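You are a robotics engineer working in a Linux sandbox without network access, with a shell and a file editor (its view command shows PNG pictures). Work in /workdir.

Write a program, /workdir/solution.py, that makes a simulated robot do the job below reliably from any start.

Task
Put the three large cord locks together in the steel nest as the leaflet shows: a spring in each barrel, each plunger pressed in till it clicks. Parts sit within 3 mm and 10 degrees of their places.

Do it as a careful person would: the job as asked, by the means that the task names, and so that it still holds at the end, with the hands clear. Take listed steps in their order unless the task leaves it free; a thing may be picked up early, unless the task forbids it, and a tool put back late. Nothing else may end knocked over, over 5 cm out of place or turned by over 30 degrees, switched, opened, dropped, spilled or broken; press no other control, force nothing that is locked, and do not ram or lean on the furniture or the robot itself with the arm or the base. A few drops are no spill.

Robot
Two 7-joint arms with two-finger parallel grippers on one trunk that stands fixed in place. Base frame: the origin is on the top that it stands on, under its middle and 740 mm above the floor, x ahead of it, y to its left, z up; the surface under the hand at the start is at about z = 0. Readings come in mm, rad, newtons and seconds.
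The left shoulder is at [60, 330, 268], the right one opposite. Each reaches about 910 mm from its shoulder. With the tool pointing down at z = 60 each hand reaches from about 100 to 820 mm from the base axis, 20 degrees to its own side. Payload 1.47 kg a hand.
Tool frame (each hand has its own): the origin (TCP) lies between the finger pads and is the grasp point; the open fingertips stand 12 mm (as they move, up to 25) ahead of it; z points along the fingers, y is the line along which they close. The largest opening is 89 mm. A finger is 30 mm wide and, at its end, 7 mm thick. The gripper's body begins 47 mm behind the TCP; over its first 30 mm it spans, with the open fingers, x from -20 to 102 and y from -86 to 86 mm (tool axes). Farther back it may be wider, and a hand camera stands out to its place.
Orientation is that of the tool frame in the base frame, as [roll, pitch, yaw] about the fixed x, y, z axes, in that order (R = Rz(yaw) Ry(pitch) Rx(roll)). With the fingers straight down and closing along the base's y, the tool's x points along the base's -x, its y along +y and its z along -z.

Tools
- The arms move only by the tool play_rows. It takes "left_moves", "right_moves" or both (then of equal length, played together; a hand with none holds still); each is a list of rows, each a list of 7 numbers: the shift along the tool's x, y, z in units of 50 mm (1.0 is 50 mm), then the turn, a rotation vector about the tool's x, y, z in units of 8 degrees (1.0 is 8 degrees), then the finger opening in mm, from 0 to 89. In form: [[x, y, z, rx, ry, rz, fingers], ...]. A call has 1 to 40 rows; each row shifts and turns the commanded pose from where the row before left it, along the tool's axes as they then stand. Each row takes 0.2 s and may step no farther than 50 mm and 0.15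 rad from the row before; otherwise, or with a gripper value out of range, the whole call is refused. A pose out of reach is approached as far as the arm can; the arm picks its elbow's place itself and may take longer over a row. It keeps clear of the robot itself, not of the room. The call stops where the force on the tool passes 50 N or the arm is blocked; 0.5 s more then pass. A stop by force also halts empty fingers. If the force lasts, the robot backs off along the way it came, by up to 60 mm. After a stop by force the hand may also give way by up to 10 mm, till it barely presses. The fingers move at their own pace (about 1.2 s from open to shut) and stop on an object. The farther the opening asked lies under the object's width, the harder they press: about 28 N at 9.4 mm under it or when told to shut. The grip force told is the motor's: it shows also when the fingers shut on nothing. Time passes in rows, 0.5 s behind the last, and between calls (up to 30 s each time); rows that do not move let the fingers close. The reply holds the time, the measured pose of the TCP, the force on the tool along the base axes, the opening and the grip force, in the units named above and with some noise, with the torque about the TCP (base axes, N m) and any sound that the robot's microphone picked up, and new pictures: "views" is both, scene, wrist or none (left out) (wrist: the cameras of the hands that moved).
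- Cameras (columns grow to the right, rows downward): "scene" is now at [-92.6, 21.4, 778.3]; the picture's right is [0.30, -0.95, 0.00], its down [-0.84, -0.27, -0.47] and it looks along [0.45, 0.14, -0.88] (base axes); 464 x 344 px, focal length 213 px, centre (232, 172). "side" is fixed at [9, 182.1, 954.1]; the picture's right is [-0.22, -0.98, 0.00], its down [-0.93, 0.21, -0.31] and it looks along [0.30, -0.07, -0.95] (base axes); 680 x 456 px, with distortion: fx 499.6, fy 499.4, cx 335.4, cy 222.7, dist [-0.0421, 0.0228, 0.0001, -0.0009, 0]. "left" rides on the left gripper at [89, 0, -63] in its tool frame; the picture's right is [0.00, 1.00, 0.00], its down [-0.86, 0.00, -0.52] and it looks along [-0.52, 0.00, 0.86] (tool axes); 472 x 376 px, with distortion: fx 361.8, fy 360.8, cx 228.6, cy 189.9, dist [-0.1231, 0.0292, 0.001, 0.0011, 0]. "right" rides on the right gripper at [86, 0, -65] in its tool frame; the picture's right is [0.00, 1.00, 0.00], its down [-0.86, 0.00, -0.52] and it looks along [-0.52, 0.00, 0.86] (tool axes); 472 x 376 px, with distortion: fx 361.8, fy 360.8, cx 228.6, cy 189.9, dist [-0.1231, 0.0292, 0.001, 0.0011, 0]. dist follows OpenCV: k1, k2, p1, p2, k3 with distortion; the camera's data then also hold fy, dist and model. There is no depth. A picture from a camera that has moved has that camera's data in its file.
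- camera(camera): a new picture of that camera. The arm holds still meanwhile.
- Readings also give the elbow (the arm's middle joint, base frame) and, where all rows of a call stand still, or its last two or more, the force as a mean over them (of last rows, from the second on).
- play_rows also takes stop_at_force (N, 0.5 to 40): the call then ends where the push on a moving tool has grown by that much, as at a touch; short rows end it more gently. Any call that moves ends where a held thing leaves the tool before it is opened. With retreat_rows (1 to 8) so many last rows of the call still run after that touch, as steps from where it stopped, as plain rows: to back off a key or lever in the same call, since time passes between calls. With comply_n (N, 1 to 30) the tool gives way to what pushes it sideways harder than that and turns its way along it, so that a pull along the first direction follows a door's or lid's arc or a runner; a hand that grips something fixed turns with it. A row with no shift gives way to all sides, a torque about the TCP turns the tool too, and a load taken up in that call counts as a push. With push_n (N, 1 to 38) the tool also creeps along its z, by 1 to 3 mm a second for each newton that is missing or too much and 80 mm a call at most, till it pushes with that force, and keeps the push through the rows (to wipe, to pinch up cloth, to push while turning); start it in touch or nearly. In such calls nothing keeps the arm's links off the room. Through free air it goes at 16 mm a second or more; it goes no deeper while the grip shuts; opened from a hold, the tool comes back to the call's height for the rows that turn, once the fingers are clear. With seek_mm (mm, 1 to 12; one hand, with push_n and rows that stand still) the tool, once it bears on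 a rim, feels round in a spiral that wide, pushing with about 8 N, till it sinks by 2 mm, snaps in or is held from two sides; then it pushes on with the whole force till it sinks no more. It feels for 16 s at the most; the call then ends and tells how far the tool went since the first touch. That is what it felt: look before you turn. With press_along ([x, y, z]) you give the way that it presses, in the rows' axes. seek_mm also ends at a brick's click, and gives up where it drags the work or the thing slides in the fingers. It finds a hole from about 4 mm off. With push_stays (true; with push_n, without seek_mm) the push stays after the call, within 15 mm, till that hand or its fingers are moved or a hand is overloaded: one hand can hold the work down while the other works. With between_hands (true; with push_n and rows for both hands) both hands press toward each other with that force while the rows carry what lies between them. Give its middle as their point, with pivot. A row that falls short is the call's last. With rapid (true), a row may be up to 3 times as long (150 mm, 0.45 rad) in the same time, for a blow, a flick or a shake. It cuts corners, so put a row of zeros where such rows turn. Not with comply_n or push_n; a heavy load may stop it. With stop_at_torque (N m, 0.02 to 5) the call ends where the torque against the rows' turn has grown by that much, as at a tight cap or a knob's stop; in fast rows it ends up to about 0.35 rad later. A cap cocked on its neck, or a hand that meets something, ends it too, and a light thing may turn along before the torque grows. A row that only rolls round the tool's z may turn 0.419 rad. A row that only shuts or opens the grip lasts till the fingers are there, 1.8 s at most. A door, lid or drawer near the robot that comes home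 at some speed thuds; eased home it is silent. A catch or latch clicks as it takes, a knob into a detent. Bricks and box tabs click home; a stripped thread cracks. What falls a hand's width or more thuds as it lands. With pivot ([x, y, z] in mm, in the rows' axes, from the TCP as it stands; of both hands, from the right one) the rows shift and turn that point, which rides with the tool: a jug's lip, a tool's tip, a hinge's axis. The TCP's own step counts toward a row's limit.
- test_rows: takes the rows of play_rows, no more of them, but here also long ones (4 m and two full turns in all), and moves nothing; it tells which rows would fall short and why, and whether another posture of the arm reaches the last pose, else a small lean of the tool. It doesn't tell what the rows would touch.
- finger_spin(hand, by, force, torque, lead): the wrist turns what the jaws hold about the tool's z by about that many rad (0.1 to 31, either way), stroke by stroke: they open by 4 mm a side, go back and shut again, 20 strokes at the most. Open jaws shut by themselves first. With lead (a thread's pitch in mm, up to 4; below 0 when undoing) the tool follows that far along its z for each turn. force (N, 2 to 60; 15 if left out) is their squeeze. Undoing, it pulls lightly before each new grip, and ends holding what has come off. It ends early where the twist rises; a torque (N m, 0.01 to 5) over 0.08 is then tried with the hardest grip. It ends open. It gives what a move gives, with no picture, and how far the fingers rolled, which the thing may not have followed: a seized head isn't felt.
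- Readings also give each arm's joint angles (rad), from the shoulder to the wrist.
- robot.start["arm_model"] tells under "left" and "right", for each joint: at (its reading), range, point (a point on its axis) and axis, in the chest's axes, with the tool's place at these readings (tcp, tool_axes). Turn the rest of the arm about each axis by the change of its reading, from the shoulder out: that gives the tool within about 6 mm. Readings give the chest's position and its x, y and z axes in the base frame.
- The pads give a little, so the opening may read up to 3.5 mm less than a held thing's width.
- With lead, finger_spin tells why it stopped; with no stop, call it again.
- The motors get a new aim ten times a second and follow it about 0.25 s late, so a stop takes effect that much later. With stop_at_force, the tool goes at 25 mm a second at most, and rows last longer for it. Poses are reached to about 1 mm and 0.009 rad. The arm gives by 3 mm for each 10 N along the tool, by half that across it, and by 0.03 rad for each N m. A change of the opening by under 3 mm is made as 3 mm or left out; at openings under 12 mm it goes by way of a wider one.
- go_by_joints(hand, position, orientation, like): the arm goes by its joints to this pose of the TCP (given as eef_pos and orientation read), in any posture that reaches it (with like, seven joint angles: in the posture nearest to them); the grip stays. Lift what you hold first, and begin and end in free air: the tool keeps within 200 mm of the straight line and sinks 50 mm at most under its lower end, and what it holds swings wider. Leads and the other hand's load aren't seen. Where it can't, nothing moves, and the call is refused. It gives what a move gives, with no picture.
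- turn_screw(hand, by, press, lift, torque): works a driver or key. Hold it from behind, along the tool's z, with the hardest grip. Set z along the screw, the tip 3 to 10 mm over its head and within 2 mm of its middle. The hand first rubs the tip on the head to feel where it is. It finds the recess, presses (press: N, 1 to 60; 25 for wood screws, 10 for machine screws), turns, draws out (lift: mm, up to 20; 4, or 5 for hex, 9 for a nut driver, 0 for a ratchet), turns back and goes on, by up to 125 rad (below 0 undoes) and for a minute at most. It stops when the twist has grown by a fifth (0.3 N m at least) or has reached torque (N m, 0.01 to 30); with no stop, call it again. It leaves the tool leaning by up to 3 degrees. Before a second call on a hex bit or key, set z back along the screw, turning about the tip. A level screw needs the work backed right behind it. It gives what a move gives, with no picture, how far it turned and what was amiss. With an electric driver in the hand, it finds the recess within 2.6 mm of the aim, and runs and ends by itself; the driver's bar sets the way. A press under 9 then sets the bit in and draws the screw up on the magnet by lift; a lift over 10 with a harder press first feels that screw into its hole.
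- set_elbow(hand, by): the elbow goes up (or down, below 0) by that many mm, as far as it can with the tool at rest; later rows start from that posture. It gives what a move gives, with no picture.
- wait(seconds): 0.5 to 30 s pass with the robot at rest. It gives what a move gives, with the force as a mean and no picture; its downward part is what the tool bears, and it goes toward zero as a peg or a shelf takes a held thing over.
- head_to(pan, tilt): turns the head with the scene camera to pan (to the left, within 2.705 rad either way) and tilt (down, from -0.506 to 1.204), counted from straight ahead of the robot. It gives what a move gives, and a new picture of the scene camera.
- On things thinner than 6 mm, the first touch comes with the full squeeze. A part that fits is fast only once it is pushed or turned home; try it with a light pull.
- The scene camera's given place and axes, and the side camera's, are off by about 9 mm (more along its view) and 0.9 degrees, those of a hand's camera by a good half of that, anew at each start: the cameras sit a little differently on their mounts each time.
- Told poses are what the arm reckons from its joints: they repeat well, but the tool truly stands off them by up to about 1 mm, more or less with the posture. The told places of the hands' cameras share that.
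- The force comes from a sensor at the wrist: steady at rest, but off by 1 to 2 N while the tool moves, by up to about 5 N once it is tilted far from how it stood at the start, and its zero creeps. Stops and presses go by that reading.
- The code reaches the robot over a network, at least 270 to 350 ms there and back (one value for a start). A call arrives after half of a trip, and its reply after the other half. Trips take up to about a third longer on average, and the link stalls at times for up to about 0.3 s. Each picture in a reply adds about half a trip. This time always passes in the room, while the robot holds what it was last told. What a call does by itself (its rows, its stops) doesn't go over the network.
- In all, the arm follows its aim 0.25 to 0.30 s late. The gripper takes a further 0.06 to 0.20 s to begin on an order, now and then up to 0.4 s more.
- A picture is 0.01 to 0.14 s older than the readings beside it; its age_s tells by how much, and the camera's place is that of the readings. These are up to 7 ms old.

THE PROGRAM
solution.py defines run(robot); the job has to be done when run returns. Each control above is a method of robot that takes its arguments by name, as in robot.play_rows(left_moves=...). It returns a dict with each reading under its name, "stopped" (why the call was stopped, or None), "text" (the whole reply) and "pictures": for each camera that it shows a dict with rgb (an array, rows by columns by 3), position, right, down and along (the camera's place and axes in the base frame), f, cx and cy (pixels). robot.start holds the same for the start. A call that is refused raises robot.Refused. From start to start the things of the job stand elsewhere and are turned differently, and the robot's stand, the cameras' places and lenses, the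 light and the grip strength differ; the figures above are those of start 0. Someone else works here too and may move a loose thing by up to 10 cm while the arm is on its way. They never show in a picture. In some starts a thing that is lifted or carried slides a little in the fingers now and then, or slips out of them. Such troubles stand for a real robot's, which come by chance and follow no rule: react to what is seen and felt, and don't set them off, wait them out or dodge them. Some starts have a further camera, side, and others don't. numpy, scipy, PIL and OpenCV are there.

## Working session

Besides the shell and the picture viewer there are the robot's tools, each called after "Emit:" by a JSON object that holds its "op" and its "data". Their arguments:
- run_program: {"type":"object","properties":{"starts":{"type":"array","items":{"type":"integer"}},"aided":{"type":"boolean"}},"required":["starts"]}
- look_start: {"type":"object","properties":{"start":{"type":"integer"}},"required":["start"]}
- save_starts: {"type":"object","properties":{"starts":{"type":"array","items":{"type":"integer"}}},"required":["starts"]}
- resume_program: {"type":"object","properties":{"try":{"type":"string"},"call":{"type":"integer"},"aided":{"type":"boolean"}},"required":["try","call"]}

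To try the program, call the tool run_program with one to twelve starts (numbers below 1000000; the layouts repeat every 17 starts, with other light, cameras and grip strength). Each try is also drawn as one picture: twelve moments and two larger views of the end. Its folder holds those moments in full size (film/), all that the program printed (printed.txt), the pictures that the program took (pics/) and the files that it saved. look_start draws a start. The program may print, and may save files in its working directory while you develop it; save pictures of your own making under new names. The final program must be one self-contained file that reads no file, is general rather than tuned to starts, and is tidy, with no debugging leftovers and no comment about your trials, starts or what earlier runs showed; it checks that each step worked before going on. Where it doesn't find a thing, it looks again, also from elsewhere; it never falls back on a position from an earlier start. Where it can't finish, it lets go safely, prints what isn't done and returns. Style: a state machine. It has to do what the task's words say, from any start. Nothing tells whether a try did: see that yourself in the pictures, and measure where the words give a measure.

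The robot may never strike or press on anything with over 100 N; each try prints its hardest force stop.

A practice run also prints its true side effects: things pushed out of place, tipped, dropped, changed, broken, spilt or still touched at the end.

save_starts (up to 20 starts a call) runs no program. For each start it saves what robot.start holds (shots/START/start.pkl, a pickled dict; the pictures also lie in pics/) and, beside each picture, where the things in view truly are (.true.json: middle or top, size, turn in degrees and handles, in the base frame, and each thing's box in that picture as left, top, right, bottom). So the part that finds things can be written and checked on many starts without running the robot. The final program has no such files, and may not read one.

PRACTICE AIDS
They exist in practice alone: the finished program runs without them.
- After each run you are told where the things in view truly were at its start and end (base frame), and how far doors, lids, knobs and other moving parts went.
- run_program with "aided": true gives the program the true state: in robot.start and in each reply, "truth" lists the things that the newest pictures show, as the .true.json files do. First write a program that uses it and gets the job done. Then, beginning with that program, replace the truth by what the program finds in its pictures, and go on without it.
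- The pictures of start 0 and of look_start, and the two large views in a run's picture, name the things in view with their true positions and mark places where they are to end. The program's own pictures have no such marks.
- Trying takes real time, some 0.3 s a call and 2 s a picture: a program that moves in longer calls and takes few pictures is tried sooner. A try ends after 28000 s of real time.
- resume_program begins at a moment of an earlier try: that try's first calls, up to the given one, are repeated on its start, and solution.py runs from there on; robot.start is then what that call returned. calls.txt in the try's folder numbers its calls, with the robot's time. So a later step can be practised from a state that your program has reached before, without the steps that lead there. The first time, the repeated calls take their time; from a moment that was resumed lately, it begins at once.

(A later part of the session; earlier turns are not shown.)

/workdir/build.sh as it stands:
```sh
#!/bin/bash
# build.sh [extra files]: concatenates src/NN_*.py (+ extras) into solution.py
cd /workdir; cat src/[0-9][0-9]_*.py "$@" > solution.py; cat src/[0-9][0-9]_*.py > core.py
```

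```bash
cd /workdir && cat src/80_job.py
```

```text
# ---------------------------------------------------------------- the job

PATIENCE = 16          # setbacks and detours allowed between two finished steps
MOST_STATES = 600
MOST_PRESS = 43.0      # N
MOST_PRESSES = 3       # on one plunger
INSPECTION = 190.0     # the distance from which a doubtful thing is looked at
# Where to try, along and across the nest, when a part lands on a rim.
PROBES = ((0, 0), (0, 1.8), (0, -1.8), (1.8, 0), (-1.8, 0), (0, 3.4), (0, -3.4))


class Job:
    """The state machine: each state is a method that returns the next one, or None when there is no more to do."""

    def __init__(self, robot):
        self.robot, readings = robot, dict(robot.start)
        self.hands = left, right = [Hand(robot, side, readings) for side in SIDES]
        left.other, right.other = right, left
        self.bench = self.planner = self.plan = self.release = self.pocket = None
        self.fingertip = self.offset = None      # the finger that works in a pocket; where the spring stands in it
        self.active, self.surveyed = right, False
        self.wanted, self.lost = BARREL, None    # the kind of part needed next; where one went missing
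        self.presses, self.clicked, self.clicks_before = [0, 0, 0], set(), 0
        self.troubles = self.refusals = 0
        self.looked = []

    def run(self):
        state = self.locate
        for _ in range(MOST_STATES):
            state = self.enter(state)
            if not state or self.troubles > PATIENCE:
                break
        for state in (self.put_away, self.let_down, self.withdraw):
            self.enter(state)
        self.report()

    def enter(self, state):
        try:
            return state()
        except (Setback, ValueError, cv2.error) as trouble:
            print(f"Setback in {state.__name__}: {trouble}")
            self.count_trouble()
            return self.recover

    # ---- helpers

    def count_trouble(self):
        self.troubles += 1
        if self.planner:
            self.planner.doubt = 0.6 * (self.troubles - 1)

    def step_done(self):
        self.troubles = self.planner.doubt = 0
        self.looked = []

    def count_clicks(self):
        return sum(hand.clicks for hand in self.hands)

    def park(self, hand):
        if hand.room_to_balked(hand.rest_posture) < 0:
            hand.rest_posture = self.choose_rest_posture(hand)
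        if np.abs(hand.q - hand.rest_posture).max() > 0.15:
            hand.travel(hand.rest_posture, self.bench.boxes())

    def bring(self, hand, q):
        """Take a hand to a posture, with the other one out of the way."""
        if q is None:
            raise Setback(f"the {hand.side} hand cannot reach its place")
        self.park(hand.other)
        self.active = hand
        hand.travel(q, self.bench.boxes())

    def look_at(self, point, distance, tilts, hands=None, yaw_cost=lambda yaw: 0.0, opening=None):
        """Take a picture of a point with whichever hand and heading suit best, at the first tilt that is in reach."""
        worlds = {hand: hand.obstacles(self.bench.boxes(), hand.other.rest_posture) for hand in hands or self.hands}
        for tilt in np.radians(tilts):
            options = []
            for hand, yaw in itertools.product(worlds, np.radians(np.arange(0, 360, 30))):
                pose = hand.viewing_pose(point, distance, yaw_of(self.bench.nest) + yaw, tilt)
                if tool_room(pose, tool_spheres(max(hand.opening, opening or 0), hand.load), worlds[hand]) > TRAVEL_MARGIN:
                    q, cost = hand.posture_for([pose], worlds[hand])
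                    options.append((cost + yaw_cost(yaw) + 0.7 * (hand is not self.active) + self.planner.whim(), hand, q))
            cost, hand, q = min(options, key=lambda option: option[0], default=(np.inf, None, None))
            if np.isfinite(cost):
                self.bring(hand, q)
                if opening is not None:
                    hand.set_fingers(opening)
                return hand.look()
        raise Setback(f"no hand can look at ({point[0]:.0f}, {point[1]:.0f})")

    def hover_at(self, poses, height, opening):
        """Bring the handiest hand over whichever of the poses suits best; gives the hand and that pose."""
        options = []
        for hand, pose in itertools.product(self.hands, poses):
            obstacles = hand.obstacles(self.bench.boxes(), hand.other.rest_posture)
            spheres = tool_spheres(opening)
            if tool_room(pose, spheres[:len(PALM_SPHERES)], obstacles) > 5 and tool_room(raised(pose, height), spheres, obstacles) > 5:
                q, cost = hand.posture_for([raised(pose, height), raised(pose, -10)], obstacles)
                options.append((cost + 1.5 * (hand is not self.active) + self.planner.whim(), hand, pose, q))
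        cost, hand, pose, q = min(options, key=lambda option: option[0], default=(np.inf, None, None, None))
        if not np.isfinite(cost):
            raise Setback("no hand can reach over the nest")
        self.bring(hand, q)
        hand.set_fingers(opening)
        return hand, pose

    def choose_rest_posture(self, hand):
        """A posture away from the nest and on the arm's own side."""
        obstacles, options = Obstacles([*self.bench.boxes(), hand.other.foot]), []
        for radius, heading, height, turn in itertools.product(
                (240, 330), np.radians(np.arange(-100, 101, 20)), (350, 480), (-1.5, 1.5)):
            place = hand.arm.shoulder * [1, 1, 0] + [radius * math.cos(heading), radius * math.sin(heading), height]
            pose = frame(tool_turn(heading + turn), place)
            cost = (0.015 * max(560 - norm(place - self.bench.nest[:3, 3]), 0) + 0.5 * abs(heading)
                    + 0.01 * max(330 - place[1] * np.sign(hand.arm.shoulder[1]), 0))
            if tool_room(pose, tool_spheres(FULL_OPENING), obstacles) > 20:
                q, more = hand.posture_for([pose], obstacles)
                options.append((cost + more, q))
        cost, q = min(options, key=lambda option: option[0], default=(np.inf, None))
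        return q if np.isfinite(cost) else hand.q

    def head_view(self, picture):
        view = View(picture)
        view.robot_solids = [s[:3] + s[3] * BALL for hand in self.hands for s in hand.body(hand.q)]
        view.robot_solids += [box.corners for box in TRUNK[:2]]
        return view

    # ---- getting to know the bench

    def locate(self):
        """Find the nest and the table's edges roughly, from the head; on a second try from three headings."""
        if self.troubles:
            views = [self.head_view(self.active.call("head_to", pan=pan, tilt=1.0)["pictures"]["scene"])
                     for pan in (-0.6, 0.6, 0.0)]
        else:
            views = [self.head_view(self.robot.start["pictures"]["scene"])]
        found = [nest for score, nest in find_nest(views, shift(350), 600, 4) if score > 0.2]
        if not found:
            raise Setback("the head does not see the nest")
        nest = found[self.troubles // 2 % len(found)]
        self.bench = Bench(nest, table_extent(views, nest))
        self.planner = Planner(self.bench, self.hands)
        for hand in self.hands:
            if hand.pose[2, 3] < 340:
                hand.move(raised(hand.aim, 350 - hand.pose[2, 3]))
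        for hand in self.hands:
            hand.rest_posture = self.choose_rest_posture(hand)
        return self.survey

    def survey(self):
        """Look down on the bench with the hands' cameras, and align those cameras."""
        bench = self.bench
        views = [self.look_at(apply(bench.nest, (x, 15, 0)), 420, (0, 15), yaw_cost=lambda yaw: 4 * abs(math.cos(yaw)),
                              opening=FULL_OPENING) for x in (-240, 0, 240)]
        score, bench.nest = find_nest(views[1:2], bench.nest, 140, 1.5)[0]
        bench.leaflet = find_leaflet(views, bench.nest)
        if score < 0.6 or bench.leaflet is None:
            raise Setback("the nest or the leaflet does not show")
        close = []
        for hand in (self.active, self.active.other):
            middle = bench.pocket(1, NEST_TOP)[:3, 3]
            first = self.look_at(middle, 220, (5, 15), [hand], lambda yaw: 2 * abs(math.cos(yaw)), FULL_OPENING)
            heading = yaw_of(first.tool) - yaw_of(bench.nest) + np.pi
            second = self.look_at(middle, 190, (31, 20), [hand], lambda yaw: 2 * abs(math.cos(yaw - heading)), 24)
            bench.nest = calibrate(hand, [first, second], bench.nest)
            close += [first, second]
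        bench.leaflet = fit_leaflet(views, bench.leaflet, (15, 5, 0.04))
        for view in views + close:
            bench.scan(view)
        bench.crowded = {pocket for pocket in range(3) for view in close[::2] if find_ring(view, bench, pocket)[0] > RING_SEEN}
        self.surveyed = True
        self.step_done()
        return self.choose

    def places_to_look(self):
        """Points, with the distance to look from, where the wanted part may be; the likeliest come first."""
        bench = self.bench
        alike = [part for part in bench.loose if (part.shape is SPRING) == (self.wanted is SPRING)]
        yield from ((part.middle, INSPECTION) for part in alike if part.shape is self.wanted or part.seen_from > 300)
        yield from ((place, INSPECTION) for place in sorted(bench.puzzles, key=lambda p: norm(p - bench.nest[:3, 3]))[:6])
        for distance, across, along in ((400, (-150, 150, -450, 450), (-150, 60, -300)),
                                        (210, (-100, 100, -290, 290), (0, 130, -130))):
            spots = apply(bench.nest, corners(across, along, [0]))
            yield from ((spot, distance) for spot in spots[np.argsort(norm(spots - bench.nest[:3, 3]))] if spot[0] > 60)

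    def has_looked(self, point, distance):
        return any(norm(point - other) < 0.2 * distance and before == distance for other, before in self.looked)

    def search(self):
        """Look at one more place for the wanted part."""
        for point, distance in self.places_to_look():
            if not self.has_looked(point, distance):
                self.looked.append((point, distance))
                try:
                    self.bench.scan(self.look_at(point, distance, (0, 20, 40), opening=FULL_OPENING))
                except Setback as trouble:
                    print(f"Passed over in search: {trouble}")
                return self.choose
        print(f"No {self.wanted.name} that can be taken was found.")
        return None

    # ---- choosing the next step

    def choose(self):
        """Find the next step in the leaflet's order."""
        for self.wanted, self.pocket in itertools.product(LEAFLET_ORDER, range(3)):
            if self.wanted not in self.bench.stacks[self.pocket]:
                return self.clear_nest if self.wanted is BARREL else self.pick
            if self.wanted is PLUNGER and self.pocket not in self.clicked and self.presses[self.pocket] < MOST_PRESSES:
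                return self.press
        return None

    def change_of_hands(self, hand, _):
        return 0.7 * (hand is not self.active)

    def clear_nest(self):
        """Before a barrel goes in, move to the table what lies on the nest or stands in a pocket."""
        for part in self.bench.on_nest():
            self.plan = self.planner.staged(part, self.pocket, self.change_of_hands)
            if self.plan:
                return self.approach
        return self.size_up_pocket if self.bench.crowded else self.pick

    def pick(self):
        """Choose which of the wanted parts to take, and how."""
        bench = self.bench
        parts = sorted((part for part in bench.loose if part.shape is self.wanted),
                       key=lambda part: norm(part.middle - bench.nest[:3, 3]) + 100 * self.planner.whim())
        self.plan = self.planner.plan(parts, self.pocket, self.change_of_hands)
        return self.approach if self.plan else self.sweep

    def sweep(self):
        """Push a wanted part that the fingers cannot get round to a freer place."""
        bench = self.bench
        for part in bench.loose:
            stroke = part.shape is self.wanted and self.has_looked(part.middle, INSPECTION) and self.planner.sweep(part)
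            if stroke:
                hand, q, opening, poses = stroke
                self.bring(hand, q)
                hand.set_fingers(opening)
                bench.loose.remove(part)
                self.lost, self.looked = part.middle, []
                self.count_trouble()
                if not hand.feel(poses[0], 4, 3):
                    hand.feel(poses[-1], 6, 2)
                    hand.move(between(hand.aim, poses[0], 0.05))
                hand.move(hover(hand.aim, HOVER_OVER_NEST), 10)
                return self.look_round
        return self.search

    # ---- a spring that stands in a pocket cannot be pinched, so one finger tips it out

    def size_up_pocket(self):
        """See whether and where a spring stands in a pocket."""
        bench, pocket = self.bench, min(self.bench.crowded)
        mouth = bench.pocket(pocket, NEST_TOP)
        poses = [corner_pose(mouth @ shift(-24), yaw_of(mouth) + turn, 48) for turn in np.radians([90, -90])]
        hand, pose = self.hover_at(poses, 44 if bench.fitted() else 22, 48)
        view = hand.look()
        bench.scan(view)
        seen, offset = find_ring(view, bench, pocket)
        print("ring", hand.side, round(seen, 3), offset)  # DEBUG
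        if seen < RING_SEEN:
            bench.crowded.remove(pocket)
            if self.fingertip:
                self.fingertip = None
                self.step_done()
                if not bench.on_nest():
                    bench.scan(self.look_at(mouth[:3, 3], 220, (0, 20), opening=FULL_OPENING))
            return self.choose
        # The spring goes over the nearer end; the other finger hangs in the next pocket or past the nest's end.
        way = 1 if offset[0] > 0 else -1
        opening = POCKET_PITCH - 2.5 if 0 <= pocket + way < 3 else POCKET_PITCH + 6
        mouth = bench.pocket(pocket, NEST_TOP) @ planar(0, 0, np.pi * (way < 0))
        self.fingertip, self.offset = Fingertip(hand, mouth, yaw_of(pose) + np.pi, opening), way * offset
        others = Obstacles([box for box in bench.boxes() if not box.spans(mouth[:3, 3])])
        for place, _, _ in tipping_path(FINGER_DEPTH):
            if tool_room(self.fingertip.pose_at(*place), tool_spheres(opening), others) < 0:
                raise Setback(f"there is no room to tip the spring out of pocket {pocket + 1}")
        self.count_trouble()
        return self.reach_in

    def reach_in(self):
        """Lower the fingertip behind the spring and push that against the pocket's end wall."""
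        tip, (along, across, _) = self.fingertip, self.offset
        hand, entry, depth = tip.hand, min(along - 5, -0.5), FINGER_DEPTH - abs(across)
        hand.set_fingers(tip.opening)
        hand.move(tip.pose_at(entry, across, 4))
        hand.call("wait", seconds=0.5)
< truncated lines 290-297 >
...G
        return self.tip_out if along > 4.5 and abs(across) < 1.1 else self.centre_spring

    def centre_spring(self):
        """Roll the spring along the end wall to its middle."""
        tip, across = self.fingertip, self.offset[1]
        depth = FINGER_DEPTH - abs(across)
        for side in np.linspace(across, -across, 2 + int(abs(across)))[1:]:
            tip.push(np.array([POCKET_END - SPRING.width, side, -depth]), AHEAD, 3)
        tip.hand.glide(tip.pose_at(0.5, -across, -depth), 1)
        tip.hand.move(hover(tip.hand.aim, NEST_TOP + 22), 5)
        return self.size_up_pocket

    def tip_out(self):
        """Drag the spring up the wall and lay it on the nest, following it where it rolls aside."""
        tip, side = self.fingertip, self.offset[1]
        for count, (place, way, tilt) in enumerate(tipping_path(FINGER_DEPTH - abs(side))):
            pressed = tip.push(place + [0, side, 0], way, 4.0 if tilt < 90 else 3.3)
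            print("flip", round(tilt), place, tip.place_of(tip.hand.pose) - place, tip.force)  # DEBUG
            if pressed < 0.7 and count > 2:
                break
            if tilt > 80:
                side -= np.clip(1.5 * tip.force[1] / max(pressed, 2.5), -0.5, 0.5)
        tip.hand.glide(raised(tip.hand.aim, 6), 0.8)
        tip.hand.move(hover(tip.hand.aim, NEST_TOP + 22), 5)
        return self.size_up_pocket

    # ---- moving the parts

    def approach(self):
        """Hover over the part and look at it from close by."""
        plan, bench = self.plan, self.bench
        hand, grasp = plan.hand, plan.grasp
        obstacles = hand.obstacles(bench.boxes(without=plan.part), hand.other.rest_posture)
        self.bring(hand, self.planner.descent(hand, grasp.entry, hover_over(plan.part, grasp), grasp.opening, obstacles)[0])
        hand.set_fingers(grasp.opening)
        bench.scan(hand.look())
        if plan.part in bench.loose:
            view = self.look_at(plan.part.middle, 170, (10, 25, 40), [hand], opening=FULL_OPENING)
            bench.loose.remove(plan.part)
            bench.scan(view)
        part = bench.part_like(plan.part)
        if not part:
            self.lost = plan.part.middle
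            raise Setback(f"the {plan.part} is not seen there any more")

        def bias(_, other):
            return 4 * gap_between(other.pose, grasp.pose)[1]

        if plan.target.resting:
            self.plan = self.planner.best(part, lambda _: [plan.target], [hand], part, bias)
        else:
            self.plan = self.planner.direct(part, self.pocket, [hand], part, bias)
        if not self.plan or self.plan.cost > plan.cost + 3:
            self.count_trouble()
            return self.choose
        return self.take

    def take(self):
        """Come down on the part, pinch it and lift it."""
        plan, bench = self.plan, self.bench
        hand, part, grasp = plan.hand, plan.part, plan.grasp
        above = hover_over(part, grasp)
        obstacles = hand.obstacles(bench.boxes(without=part))
        distance, angle = gap_between(hand.aim, above)
        if distance > 20 or angle > 0.35 or not hand.can_glide(hand.q, [above, grasp.entry], obstacles):
            self.bring(hand, self.planner.descent(hand, grasp.entry, above, grasp.opening, obstacles)[0])
        hand.set_fingers(grasp.opening)
        hand.move(above)
        self.lost = part.middle
        if hand.feel(raised(grasp.entry, 2.5 if part.lying else 0), 4, 3):
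            raise Setback(f"the fingers met something on their way down to the {part}")
        lift, resting = 0.0, part.pose
        if part.lying:
            if hand.feel(raised(grasp.entry, -3), 2.5, 0.8):
                lift = hand.aim[2, 3] + 0.9 - grasp.entry[2, 3]
                resting = raised(part.pose, fingertip_level(hand.pose, hand.opening) - part.spot[2, 3])
            hand.move(raised(grasp.entry, lift))
        if gap_between(grasp.entry, grasp.pose)[0] > 0:
            hand.move(raised(grasp.pose, lift), 1.5)
        hand.set_fingers(0)
        print("grip", hand.opening, round(lift, 1), (inv(grasp.pose) @ hand.pose)[:3, 3], hand.force)  # DEBUG
        if not grasp.width - 3.5 < hand.opening < grasp.width + 1.5:
            raise Setback(f"the fingers did not close on the {part}")
        hand.load = Load(part.shape, centre_in_jaws(inv(hand.pose) @ resting, part.shape), grasp.width)
        bench.loose.remove(part)
        self.refusals, self.clicks_before = 0, self.count_clicks()
        hand.move(carrying_hover(hand.aim, hand.load, part.spot[2, 3] + HOVER_OVER_TABLE), 15)
        return self.carry

    def carry(self):
        """Take the part over its target and check how it sits in the fingers."""
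        plan, bench = self.plan, self.bench
        hand = plan.hand
        release, q, _ = self.planner.landing(hand, hand.load, plan.target, hand.obstacles(bench.boxes(), hand.other.rest_posture))
        if q is None:
            self.refusals += 2
            raise Setback(f"the {hand.load.shape.name} cannot be brought to its place")
        self.bring(hand, q)
        view, before = hand.look(), bench.nest
        hand.check_load()
        if plan.target.resting:
            bench.scan(view)
            if any(norm((part.middle - release[:3, 3])[:2]) < 45 for part in bench.loose):
                self.refusals += 2
                raise Setback("the place on the table is taken")
            self.release = release
            return self.set_down
        if hand.load.shape is not SPRING:
            in_tool, match = measure_load(view, hand.load, bench.dark_solids())
            print("load", round(match, 2), (in_tool - hand.load.in_tool)[:3, 3], np.degrees(to_rotvec(in_tool[:3, :3] @ hand.load.in_tool[:3, :3].T)), hand.opening)  # DEBUG
            hand.load.in_tool = in_tool
        measure_nest(view, bench)
        print("nest", (inv(before) @ bench.nest)[:3, 3])  # DEBUG
        moved = bench.nest @ inv(before)
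        plan.target.poses, self.release = [moved @ pose for pose in plan.target.poses], moved @ release
        return self.insert

    def let_go(self, hand, level):
        hand.set_fingers(hand.load.width + OPEN_TO_LEAVE)
        hand.load = self.lost = None
        hand.move(raised(hand.aim, 14), 7)
        hand.move(hover(hand.aim, level))

    def set_down(self):
        """Lower the part till it meets the table, and let go."""
        hand = self.plan.hand
        goal = self.release @ inv(hand.load.in_tool)
        hand.move(raised(goal, 12), 15)
        hand.feel(raised(goal, -4), 2.5, 1.0)
        print("set down at", (hand.pose - goal)[:3, 3])  # DEBUG
        hand.check_load()
        self.let_go(hand, HOVER_OVER_TABLE)
        self.bench.loose.append(replace(self.plan.target.resting))
        self.count_trouble()
        return self.choose

    def insert(self):
        """Lower the part into its pocket or barrel; where it lands on the rim, try beside that."""
        bench, hand = self.bench, self.plan.hand
        shape = hand.load.shape
        goal = self.release @ inv(hand.load.in_tool)
        foot = apply(inv(bench.nest) @ self.release, np.vstack(shape.solids))[:, 2].min()
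        depth = (NEST_TOP if shape is BARREL else MOUTH) - foot
        hand.move(raised(goal, depth + 8), 15)
        hand.idle_force = hand.force
        for probe in PROBES:
            aim = shift(*bench.nest[:3, :2] @ probe) @ goal
            if any(probe):
                hand.move(raised(hand.aim, max(goal[2, 3] + depth - hand.aim[2, 3], 0) + 3), 4)
                hand.move(frame(aim[:3, :3], [*aim[:2, 3], hand.aim[2, 3]]))
            if hand.ease_down(aim, 2 if foot < POCKET_FLOOR + 1 else 0) < max(0.45 * depth - 1, 1.2):
                return self.leave_in_place
        self.refusals += 1
        if shape is BARREL:
            bench.crowded.add(self.pocket)
        raise Setback(f"the {shape.name} does not go in")

    def leave_in_place(self):
        """Let go of the part in the nest."""
        bench, hand = self.bench, self.plan.hand
        shape = hand.load.shape
        bench.crowded.discard(self.pocket)
        bench.stacks[self.pocket][shape] = shift((self.pocket - 1) * POCKET_PITCH, 0, SEATS[shape])
        self.let_go(hand, HOVER_OVER_NEST)
        return self.check_spring if shape is SPRING else self.check_seat

    def check_spring(self):
        """Look down into the barrel for the spring."""
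        bench = self.bench
        view = self.look_at(bench.pocket(self.pocket, MOUTH)[:3, 3], 165, (0, 6), [self.active], opening=60)
        bench.scan(view)
        print("bore", find_ring(view, bench, self.pocket, BORE_FLOOR))  # DEBUG
        self.step_done()
        return self.choose

    def check_seat(self):
        """See that the part just let go sits at its place; where the picture leaves a doubt, feel for a barrel's top."""
        bench, stack = self.bench, self.bench.stacks[self.pocket]
        shape = PLUNGER if PLUNGER in stack else BARREL
        view = self.active.look()
        bench.scan(view)
        high, match = measure_seat(view, bench, self.pocket, shape)
        print("seat", round(high, 1), round(match, 2))  # DEBUG
        if shape is BARREL and (match < 0.55 or abs(high) > 1.5):
            pose, top = self.touch_top(MOUTH)
            if top is None or abs(top + self.bear_down(pose, 7.0) - MOUTH) > 1.8:
                stack.clear()
                self.lost = bench.pocket(self.pocket)[:3, 3]
                raise Setback(f"the barrel does not sit in pocket {self.pocket + 1}")
        self.step_done()
        return self.choose

    # ---- pressing

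    def touch_top(self, level):
        """Feel with shut fingertips for a top expected at a level; gives the tool's pose for that and the level found."""
        bench = self.bench
        top = bench.pocket(self.pocket, level + FINGER_ROUNDING)[:3, 3]
        yaws = yaw_of(bench.nest) + np.radians([0, 90, 180, 270])
        hand, pose = self.hover_at([pinch_pose(top, yaw, 0, 0, 0) for yaw in yaws], 32, 0)
        before = bench.nest
        measure_nest(hand.look(), bench)
        pose = bench.nest @ inv(before) @ pose
        hand.move(raised(pose, 15))
        hand.idle_force = hand.force
        touched = hand.feel(raised(pose, -8), 2.5, 1.2)
        print("touched", touched, round(level + hand.pose[2, 3] - pose[2, 3], 1))  # DEBUG
        return pose, level + hand.pose[2, 3] - pose[2, 3] if touched else None

    def bear_down(self, pose, most):
        """Press on what the fingertips touch till it clicks or takes `most` newtons; gives how far its top moved."""
        hand = self.active
        first, clicks = hand.pose[2, 3], hand.clicks
        for _ in range(16):
            missing = most - (hand.force - hand.idle_force)[2]
            if hand.clicks > clicks or missing < 0 or hand.lean(min(3.5, 0.8 + missing / 3.3), pose[:2, 3])["stopped"]:
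                break
            print("   lean", (hand.pose - pose)[:3, 3], hand.force - hand.idle_force)  # DEBUG
        last = hand.pose[2, 3]
        hand.glide(raised(pose, last - pose[2, 3] + 3), 4)
        hand.move(raised(pose, 32))
        return last - first

    def press(self):
        """Press the plunger till it clicks. Its height tells that it is there, with a spring under it."""
        level, name = SEATS[PLUNGER] + PLUNGER.height, f"the plunger in pocket {self.pocket + 1}"
        pose, top = self.touch_top(level)
        if top is None:
            del self.bench.stacks[self.pocket][PLUNGER]
            self.lost = self.bench.pocket(self.pocket)[:3, 3]
            raise Setback(f"{name} is missing")
        self.presses[self.pocket] += 1
        if top < level - 3:
            raise Setback(f"{name} sits too low to have a spring under it")
        self.bear_down(pose, MOST_PRESS)
        if self.count_clicks() == self.clicks_before:
            raise Setback(f"{name} did not click")
        self.clicked.add(self.pocket)
        self.step_done()
        return self.choose

    # ---- troubles and endings

    def recover(self):
        """Get the hand clear, and go on with what it holds or look for what was lost."""
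        if not self.surveyed:
            return self.locate
        hand = self.active
        if hand.has_lost_load():
            place = apply(hand.pose @ hand.load.in_tool, UP * hand.load.shape.height / 2) * [1, 1, 0]
            if not self.plan.target.resting and norm(place - self.bench.pocket(self.pocket, 0)[:3, 3]) < 6:
                return self.leave_in_place
            hand.load, self.lost = None, place
        if not hand.load and hand.grip == 0 and hand.opening > 1:
            hand.set_fingers(min(hand.opening + OPEN_TO_LEAVE, FULL_OPENING))
        if not hand.load:
            hand.move(hover(hand.aim, HOVER_OVER_NEST), 10)
            return self.look_round
        hand.move(carrying_hover(hand.aim, hand.load, HOVER_OVER_NEST), 10)
        if self.refusals >= 2:
            self.plan.target, self.refusals = self.planner.put_aside(hand) or self.plan.target, 0
        return self.carry

    def look_round(self):
        """Look where a part went missing."""
        if self.lost is not None:
            place, self.lost = self.lost, None
            self.bench.scan(self.look_at(place, 330, (0, 20, 40), opening=FULL_OPENING))
        return self.choose

    def put_away(self):
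        """Set a part that is still held down on a free place."""
        hand = self.active
        target = hand.load and not hand.has_lost_load() and self.planner.put_aside(hand)
        if target:
            self.plan.target = target
            self.carry()
            self.set_down()

    def let_down(self):
        """Failing that, lower it where it is."""
        hand = self.active
        if hand.load:
            hand.feel(raised(hand.aim, 10 - hand.pose[2, 3]), 2.5, 3)
            self.let_go(hand, HOVER_OVER_NEST)

    def withdraw(self):
        """Take the hands away."""
        if self.surveyed:
            self.active.move(hover(self.active.aim, HOVER_OVER_NEST), 10)
            for hand in (self.active, self.active.other):
                self.park(hand)

    def report(self):
        for pocket in sorted({0, 1, 2} - self.clicked):
            stack = self.bench.stacks[pocket] if self.bench else {}
            missing = [f"no {shape.name}" for shape in LEAFLET_ORDER if shape not in stack]
            print(f"Not done: cord lock {pocket + 1} has {', '.join(missing) or 'not clicked'}.")
        if len(self.clicked) == 3:
            print("All three cord locks are together.")


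def centre_in_jaws(in_tool, shape):
    """A pinched part's pose in the tool frame, once the pads have centred it and squared it to themselves."""
    turn, middle = in_tool[:3, :3], apply(in_tool, UP * shape.height / 2)
    if abs(turn[1, 2]) < 0.5:
        turn = from_rotvec(np.cross(unit([0, 1, 0] - turn[:, 2] * turn[1, 2]), [0, 1, 0])) @ turn
    return frame(turn, middle * [1, 0, 1] - turn[:, 2] * shape.height / 2)


def run(robot):
    Job(robot).run()
```

```bash
cd /workdir && ./build.sh && cat src/00_head.py src/25_shapes.py src/50_bench.py
```

```text
"""Assemble three cord locks in the steel nest: barrels, then springs, then plungers pressed till they click.

Lengths are in mm and angles in rad. Poses are 4 x 4 matrices in the robot's base frame unless named otherwise.
"""
import itertools
import math
from dataclasses import dataclass, replace
from functools import cached_property, lru_cache

import cv2
import numpy as np
from scipy import ndimage
from scipy.spatial.transform import Rotation

SIDES = ("left", "right")
UP = np.array([0.0, 0.0, 1.0])
rad = math.radians


class Setback(Exception):
    """A step did not work; the state machine looks again and retries."""


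# ---------------------------------------------------------------- the parts and the obstacles

NEST_LENGTH, NEST_WIDTH, NEST_TOP = 169.3, 43.7, 20.0
POCKET_PITCH, POCKET_FLOOR = 42.0, 6.0
RACK_TOP = 18.0
LEAFLET_WIDTH, LEAFLET_HEIGHT, LEAFLET_DEPTH, LEAFLET_LEAN = 420.0, 265.0, 193.0, rad(30)

# Weights on red, green and blue that make a thing brighter than what lies round it.
CUE_STEEL = (-0.5, 0.0, 1.0)
CUE_BLUE = (-0.7, -0.3, 0.6)
CUE_DARK = (-0.5, -0.5, 0.0)
CUE_HOLLOW = (0.0, -0.5, -0.5)


class Box:
    """An obstacle, with the margin to keep from it. A light one gives way to a nudge."""

    def __init__(self, pose, xs, ys, zs, margin, light=False):
        self.corners = apply(pose, corners(xs, ys, zs))
        self.pose = frame(pose[:3, :3], self.corners.mean(0))
        self.half, self.margin, self.light = np.ptp([xs, ys, zs], axis=1) / 2, margin, light

    def with_margin(self, margin):
        return Box(self.pose, *np.c_[-self.half, self.half], margin)

    def spans(self, point, border=0.0):
        """Whether a point lies over or under the box."""
        return (np.abs(apply(inv(self.pose), point)[:2]) < self.half[:2] - border).all()

    def grown(self, by):
        return apply(self.pose, corners(*np.c_[-self.half - by, self.half + by]))


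def centred(size):
    return -size / 2, size / 2


class Obstacles:
    def __init__(self, boxes, spheres=np.zeros((0, 4))):
        backs = [inv(box.pose) for box in boxes] + [shift(*-sphere[:3]) for sphere in spheres]
        self.backs = np.vstack([back[:3] for back in backs])
        self.halves = np.vstack([[box.half for box in boxes], np.zeros((len(spheres), 3))]).ravel()
        self.margins = np.r_[[box.margin for box in boxes], spheres[:, 3]]

    def room(self, centres, radii):
        """The least gap between a set of spheres and the obstacles, margins taken off."""
        outside = np.maximum(np.abs(centres @ self.backs[:, :3].T + self.backs[:, 3]) - self.halves, 0) ** 2
        gaps = np.sqrt(outside[..., 0::3] + outside[..., 1::3] + outside[..., 2::3]) - self.margins
        return (gaps.min(-1) - radii).min(-1)


class Shape:
    """A kind of part. Its frame has the foot at the origin, z up as assembled and x along the oval's length."""

    def __init__(self, name, solids, cue, bite, station, slopes=(0, 0), openings=()):
        self.name, self.solids, self.cue, self.openings = name, solids, cue, openings
        self.bite = bite          # how far the fingers reach down a standing part
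        self.station = station    # how far from its top a lying part is pinched
        points = np.vstack(solids)
        self.length, self.width, self.height = np.ptp(points, axis=0)
        turns = {"upright": np.eye(3), "inverted": rot_x(np.pi),
                 "flat": rot_y(np.pi / 2 - slopes[0]) @ rot_z(np.pi / 2), "edge": rot_y(np.pi / 2 - slopes[1])}
        self.rests = {}
        for rest, turn in turns.items():
            middle = turn @ UP * self.height / 2
            self.rests[rest] = frame(turn, (-middle[0], -middle[1], -(points @ turn.T)[:, 2].min()))

    def at(self, pose):
        return [apply(pose, solid) for solid in self.solids]

    def box(self, pose, margin=1.0):
        return Box(pose, centred(self.length), centred(self.width), (0, self.height), margin)


def barrel_openings():
    """The mouth, the two slots and the four cord holes: each one's rim and the way it faces."""
    slot = corners([9.75], (-1.5, 1.5), (20, 30))
    x, z, _ = oval(7.3, 7.3, 0, 2).T
    holes = [np.c_[x, 7.32 * (1 - np.abs(x / 9.85) ** 2.5) ** 0.4, z + level] for level in (18, 28)]
    sides = [(slot, np.array([1, 0, 0]))] + [(hole, np.array([0, 1, 0])) for hole in holes]
    return [(oval(12.8, 9.2, 34.9), UP)] + sides + [(rim * [-1, -1, 1], -facing) for rim, facing in sides]


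BARREL = Shape("barrel", [prism((17.1, 12.05, 0), (19.7, 14.65, 1.3), (19.7, 14.65, 35.05), (18, 12.95, 35.9))],
               CUE_BLUE, bite=11.0, station=5.0, openings=barrel_openings())
SPRING = Shape("spring", [prism((7.8, 7.8, 0, 2), (7.8, 7.8, 13.6, 2))], CUE_STEEL, bite=6.0, station=2.5)
PLUNGER = Shape("plunger", [prism((9.3, 6.1, 0), (11.65, 8.45, 1.2), (11.65, 8.45, 22.1)),
                            prism((17.8, 13.6, 22.1), (17.8, 13.6, 29.15), (15.2, 11, 30.45))],
                CUE_BLUE, bite=7.5, station=5.3, slopes=(rad(6.3), rad(8)))
LEAFLET_ORDER = (BARREL, SPRING, PLUNGER)
MOUTH = POCKET_FLOOR + BARREL.height
BORE_FLOOR = POCKET_FLOOR + 4.7
SEATS = {BARREL: POCKET_FLOOR, SPRING: BORE_FLOOR, PLUNGER: BORE_FLOOR + SPRING.height}    # where each foot comes to rest


@dataclass(eq=False)
class Part:
    """A loose part: how it rests and where. A lying part's top points along the x of its spot."""
    shape: Shape
    rest: str
    spot: np.ndarray
    seen_from: float = math.inf

    @property
    def pose(self):
        return self.spot @ self.shape.rests[self.rest]

    @property
    def solids(self):
        return self.shape.at(self.pose)

    @property
    def middle(self):
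        return apply(self.pose, UP * self.shape.height / 2)

    @property
    def lying(self):
        return self.rest in ("flat", "edge")

    def __str__(self):
        return f"{self.shape.name} ({self.rest}) at ({self.spot[0, 3]:.0f}, {self.spot[1, 3]:.0f})"


TRUNK = [Box(np.eye(4), centred(104), centred(104), (0, 90), 5), Box(np.eye(4), (-115, 80), centred(56), (85, 112), 4),
         Box(np.eye(4), (-130, 22), centred(56), (112, 900), 15)]
ARM_FOOT = [prism((136, 136, 0, 2), (136, 136, 14, 2)), prism((110, 110, 0, 2), (110, 110, 230, 2))]
TABLE = Box(np.eye(4), centred(4000), centred(4000), (-500, 0), 0)
POCKET_RIM = oval(24.2, 17.7, 0)
NEST_RIM = oblong(NEST_LENGTH, NEST_WIDTH, NEST_TOP, 3.2)


def leaflet_panels(pose):
    """The strip along the folded card's front foot, on whose middle the pose lies, and the rest of its two sides."""
    back_lean = math.atan2(LEAFLET_DEPTH - LEAFLET_HEIGHT * math.tan(LEAFLET_LEAN), LEAFLET_HEIGHT)
    front, back = pose @ frame(rot_x(-LEAFLET_LEAN)), pose @ frame(rot_x(back_lean), (0, LEAFLET_DEPTH, 0))
    wide = centred(LEAFLET_WIDTH)
    return [Box(front, wide, (0, 1), (0, 40), 1, light=True), Box(front, wide, (0, 1), (40, LEAFLET_HEIGHT / math.cos(LEAFLET_LEAN)), 6),
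            Box(back, wide, (0, 1), (0, LEAFLET_HEIGHT / math.cos(back_lean)), 6)]


# ---------------------------------------------------------------- what is known of the bench

class Bench:
    """The room, the nest with what is in it, the racks, the leaflet and the loose parts."""
    PLAN_REACH, PLAN_STEP = 600, 2

    def __init__(self, nest, extent):
        self.nest, self.extent, self.plan_origin = nest, extent, nest
        self.leaflet, self.racks, self.loose = None, [], []
        self.puzzles = []             # places where something showed that was not made out
        self.rack_plan = np.zeros((2 * self.PLAN_REACH // self.PLAN_STEP + 1,) * 2, np.uint8)
        self.crowded = set()          # the pockets in which a loose spring may stand
        self.stacks = [{}, {}, {}]    # for each pocket: shape -> pose in the nest's frame

    def pocket(self, index, z=POCKET_FLOOR):
        return self.nest @ shift((index - 1) * POCKET_PITCH, 0, z)

    def fitted(self):
        """Shape and pose of each part that shows in the nest."""
        return [(shape, self.nest @ pose) for stack in self.stacks for shape, pose in stack.items() if shape is not SPRING]

    def nest_boxes(self):
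        return ([Box(self.nest, centred(NEST_LENGTH), centred(NEST_WIDTH), (0, NEST_TOP), 0.5)]
                + [shape.box(pose, 0.5) for shape, pose in self.fitted()])

    def blocks(self):
        return [self.nest_boxes()[0], *self.racks]

    def dark_solids(self):
        """What a dark part shows badly against: the pockets and the other parts."""
        return [*(apply(self.pocket(index, NEST_TOP), POCKET_RIM) for index in range(3)),
                *(solid for shape, pose in self.fitted() for solid in shape.at(pose)),
                *(solid for part in self.loose for solid in part.solids)]

    def boxes(self, without=None):
        """All obstacles but a part, and no margin on the block under that part.

        The table stands in a corner, with walls behind it and at its right end.
        """
        _, right, back = self.extent
        wide, high = centred(3000), (0, 2000)
        boxes = [TABLE, *TRUNK, Box(self.nest, (right, right + 500), wide, high, 20),
                 Box(self.nest, wide, (back, back + 500), high, 20)]
        if self.leaflet is None:
            return boxes + [Box(self.nest, centred(800), (90, back), (0, LEAFLET_HEIGHT), 10)]
        blocks = [box.with_margin(-0.5) if without and without.spot[2, 3] > 0 and box.spans(without.middle) else box
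                  for box in self.blocks()]
        return (boxes + leaflet_panels(self.leaflet) + blocks + self.nest_boxes()[1:]
                + [part.shape.box(part.pose) for part in self.loose if part is not without])

    def on_table(self, points, border=25):
        x, y, _ = np.moveaxis(apply(inv(self.nest), points), -1, 0)
        left, right, back = self.extent
        return (x > left + border) & (x < right - border) & (np.abs(y) < back - border)

    def covers(self, view):
        """The solids that may hide loose parts in a picture and whose own colours mean nothing."""
        panels = [box.corners for box in leaflet_panels(self.leaflet)]
        lowest = (-np.inf, -np.inf, self.nest[2, 3] + NEST_TOP)
        return [*view.finger_solids(), *view.robot_solids, *view.load_solids, np.vstack(panels),
                *(np.maximum(solid, lowest) for shape, pose in self.fitted() for solid in shape.at(pose))]

    def update_racks(self, view, hidden, covers):
        brown = cv2.GaussianBlur(view.tones[..., 0] + 3 * view.tones[..., 1], (0, 0), 1)
        votes = np.where(brown > 0.3, 1.0, -1.0) * ~(hidden | (view.tones[..., 0] > 0.65))
        foot, top = (grid(self.plan_origin, self.PLAN_REACH, self.PLAN_STEP, z) for z in (2, RACK_TOP - 2))
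        near = self.on_table(foot) & (norm(foot - view.pose[:3, 3]) < 1.8 * view.pose[2, 3])
        both = np.minimum(view.sample(votes, foot), view.sample(votes, top)) * near
        self.rack_plan[both > 0.5], self.rack_plan[both < -0.5] = 1, 0
        clean = cv2.morphologyEx(self.rack_plan, cv2.MORPH_CLOSE, np.ones((3, 3), np.uint8))
        clean = cv2.morphologyEx(clean, cv2.MORPH_OPEN, np.ones((7, 7), np.uint8))
        known, self.racks = self.racks, []
        for contour in cv2.findContours(clean, cv2.RETR_EXTERNAL, cv2.CHAIN_APPROX_SIMPLE)[0]:
            centre, size, angle = cv2.minAreaRect(contour * self.PLAN_STEP - self.PLAN_REACH)
            if size[0] * size[1] < 900:
                continue
            spot = self.plan_origin @ planar(*centre, rad(angle))
            rack = Box(spot, centred(size[0]), centred(size[1]), (0, RACK_TOP), 3.5, light=True)
            for old in known:
                if old.margin < rack.margin and norm(old.corners[:, None] - rack.corners).min(0).max() < 7:
                    rack = old
            if norm(rack.corners - view.pose[:3, 3]).min() < CLOSE_LOOK:
                rack = fit_rack(view, rack, brown, [*covers, *(solid for part in self.loose for solid in part.solids)])
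            self.racks.append(rack)

    def evidence(self, view, hidden):
        """+1 where a picture shows a loose part, -1 on bare table and 0 where it cannot tell."""
        blue, red, _ = view.tones.transpose(2, 0, 1)
        wood = (blue < 0.25).astype(np.float32)
        level = cv2.blur(blue * wood, (61, 61)) / (cv2.blur(wood, (61, 61)) + 1e-3)
        evidence = ramp(blue - level, 0.28, 0.12)
        racks = view.mask([rack.grown(rack.margin) for rack in self.racks], 2)
        evidence = np.where(racks, ramp(blue - red, 0.72, 0.15), evidence)
        nest = view.mask([self.blocks()[0].grown(0.7)], 3)
        evidence = np.where(nest, ramp(blue - red, 1.25, 0.15).clip(0), evidence)
        top = view.mask([apply(self.nest, NEST_RIM)]) & ~hidden
        if top.sum() > 1000:
            evidence = np.where(top & (evidence <= 0), coil_evidence(view, top, self.nest[:3, 3]), evidence)
        coarse = cv2.resize(np.dstack(np.meshgrid(*map(np.arange, view.size))).astype(np.float32), (60, 48))
        ground = view.on_level(coarse, 0)
        near = self.on_table(ground) & (norm(ground - view.pose[:3, 3]) < 2.2 * view.pose[2, 3])
        evidence *= ~hidden * cv2.resize(near.astype(np.uint8), tuple(view.size))
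        return np.where(ndimage.binary_fill_holes(evidence > 0) & (evidence < 0.5), 0.5, evidence)

    def floor_under(self, view, pixel):
        """The level of the block or the table on which a thing seen at this pixel rests."""
        tops = [(block.corners[:, 2].max(), block) for block in self.blocks()]
        return max((top for top, block in tops if block.spans(view.on_level(pixel, top + 2), 1)), default=0.0)

    def in_pocket(self, view, pixel):
        """Whether a pixel looks into one of the pockets."""
        place = view.on_level(pixel, NEST_TOP)
        return any((np.abs(apply(inv(self.pocket(index)), place)[:2]) < (11, 8)).all() for index in range(3))

    def on_nest(self):
        return [part for part in self.loose if self.blocks()[0].spans(part.middle)]

    def part_like(self, old):
        """The loose part of the same kind at about the place of an earlier sighting, or None."""
        part = min(self.loose, key=lambda part: norm(part.middle - old.middle), default=None)
        return part if part and part.shape is old.shape and norm(part.middle - old.middle) < 25 else None

    def scan(self, view):
        """Bring the racks and loose parts up to date with a picture."""
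        measure_nest(view, self)
        if view.pose[2, 3] < CLOSE_LOOK:
            self.leaflet = fit_leaflet([view], self.leaflet, (0.3, 2, 0.002))
        covers = self.covers(view)
        hidden = view.mask(covers, 4)
        nest = self.blocks()[0].grown(1.5)
        self.update_racks(view, hidden | view.mask([nest], 3), [*covers, nest])
        evidence = self.evidence(view, hidden)
        plastic = view.tones[..., 0] - view.tones[..., 1] - 0.3 * view.tones[..., 2] > 1.75
        open_ground, kept = evidence.copy(), []
        for part in self.loose:
            mask = view.mask(part.solids)
            cover, whole = evidence[mask], view.shows(np.vstack(part.solids), 0).all()
            if (cover < -0.5).sum() > 0.6 * max(len(cover), 20) and (whole or part.seen_from < 250):
                continue
            clear = whole and (cover != 0).mean() > 0.9
            closer = norm(view.pose[:3, 3] - part.middle) < max(0.9 * part.seen_from, 190)
            kept.append(part)
            if not (clear and closer) and (cover < -0.5).sum() < 0.25 * max(len(cover), 20):
                open_ground[view.mask(part.solids, 4)] = 0
        self.loose = kept
        self.puzzles = [place for place in self.puzzles
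                        if not (view.sample(evidence, place[None]) < -0.5 and norm(place - view.pose[:3, 3]) < CLOSE_LOOK)]
        for _ in range(14):
            count, labels, stats, centres = cv2.connectedComponentsWithStats((open_ground > 0).astype(np.uint8))
            ground = view.on_level(centres[1:], 7)
            areas = stats[1:, 4] * (norm(ground - view.pose[:3, 3]) / view.focal[0]) ** 2
            if count == 1 or areas.max() < 12:
                break
            largest = areas.argmax()
            blob, part = labels == largest + 1, None
            shapes = (BARREL, PLUNGER) if plastic[blob].mean() > 0.15 else (SPRING,)
            if SPRING in shapes and self.in_pocket(view, centres[largest + 1]):
                open_ground[blob] = 0
                continue
            if 20 < areas.max() < (260 if SPRING in shapes else 2500):
                floor = self.floor_under(view, centres[largest + 1])
                filled, visible, part = identify(view, open_ground, blob, shapes, floor, covers)
            if part and filled > 0.6 and visible > 0.5:
                self.note(replace(part, seen_from=part.seen_from * (1 if visible > 0.8 else 3)))
                blob &= view.mask(part.solids, 2 + int(600 / part.seen_from))
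            elif all(norm(ground[largest] - other.middle) > 30 for other in self.loose):
                self.puzzles.append(ground[largest])
            open_ground[blob] = 0

    def note(self, new):
        """Take a sighting in, unless a better one of the same place is known."""
        reach = 9 if new.shape is SPRING else 22
        same = [old for old in self.loose
                if (old.shape is SPRING) == (new.shape is SPRING) and norm((old.middle - new.middle)[:2]) < reach]
        if any(new.seen_from > max(1.5 * old.seen_from, 330) for old in same):
            return
        self.loose = [old for old in self.loose if old not in same] + [new]
```

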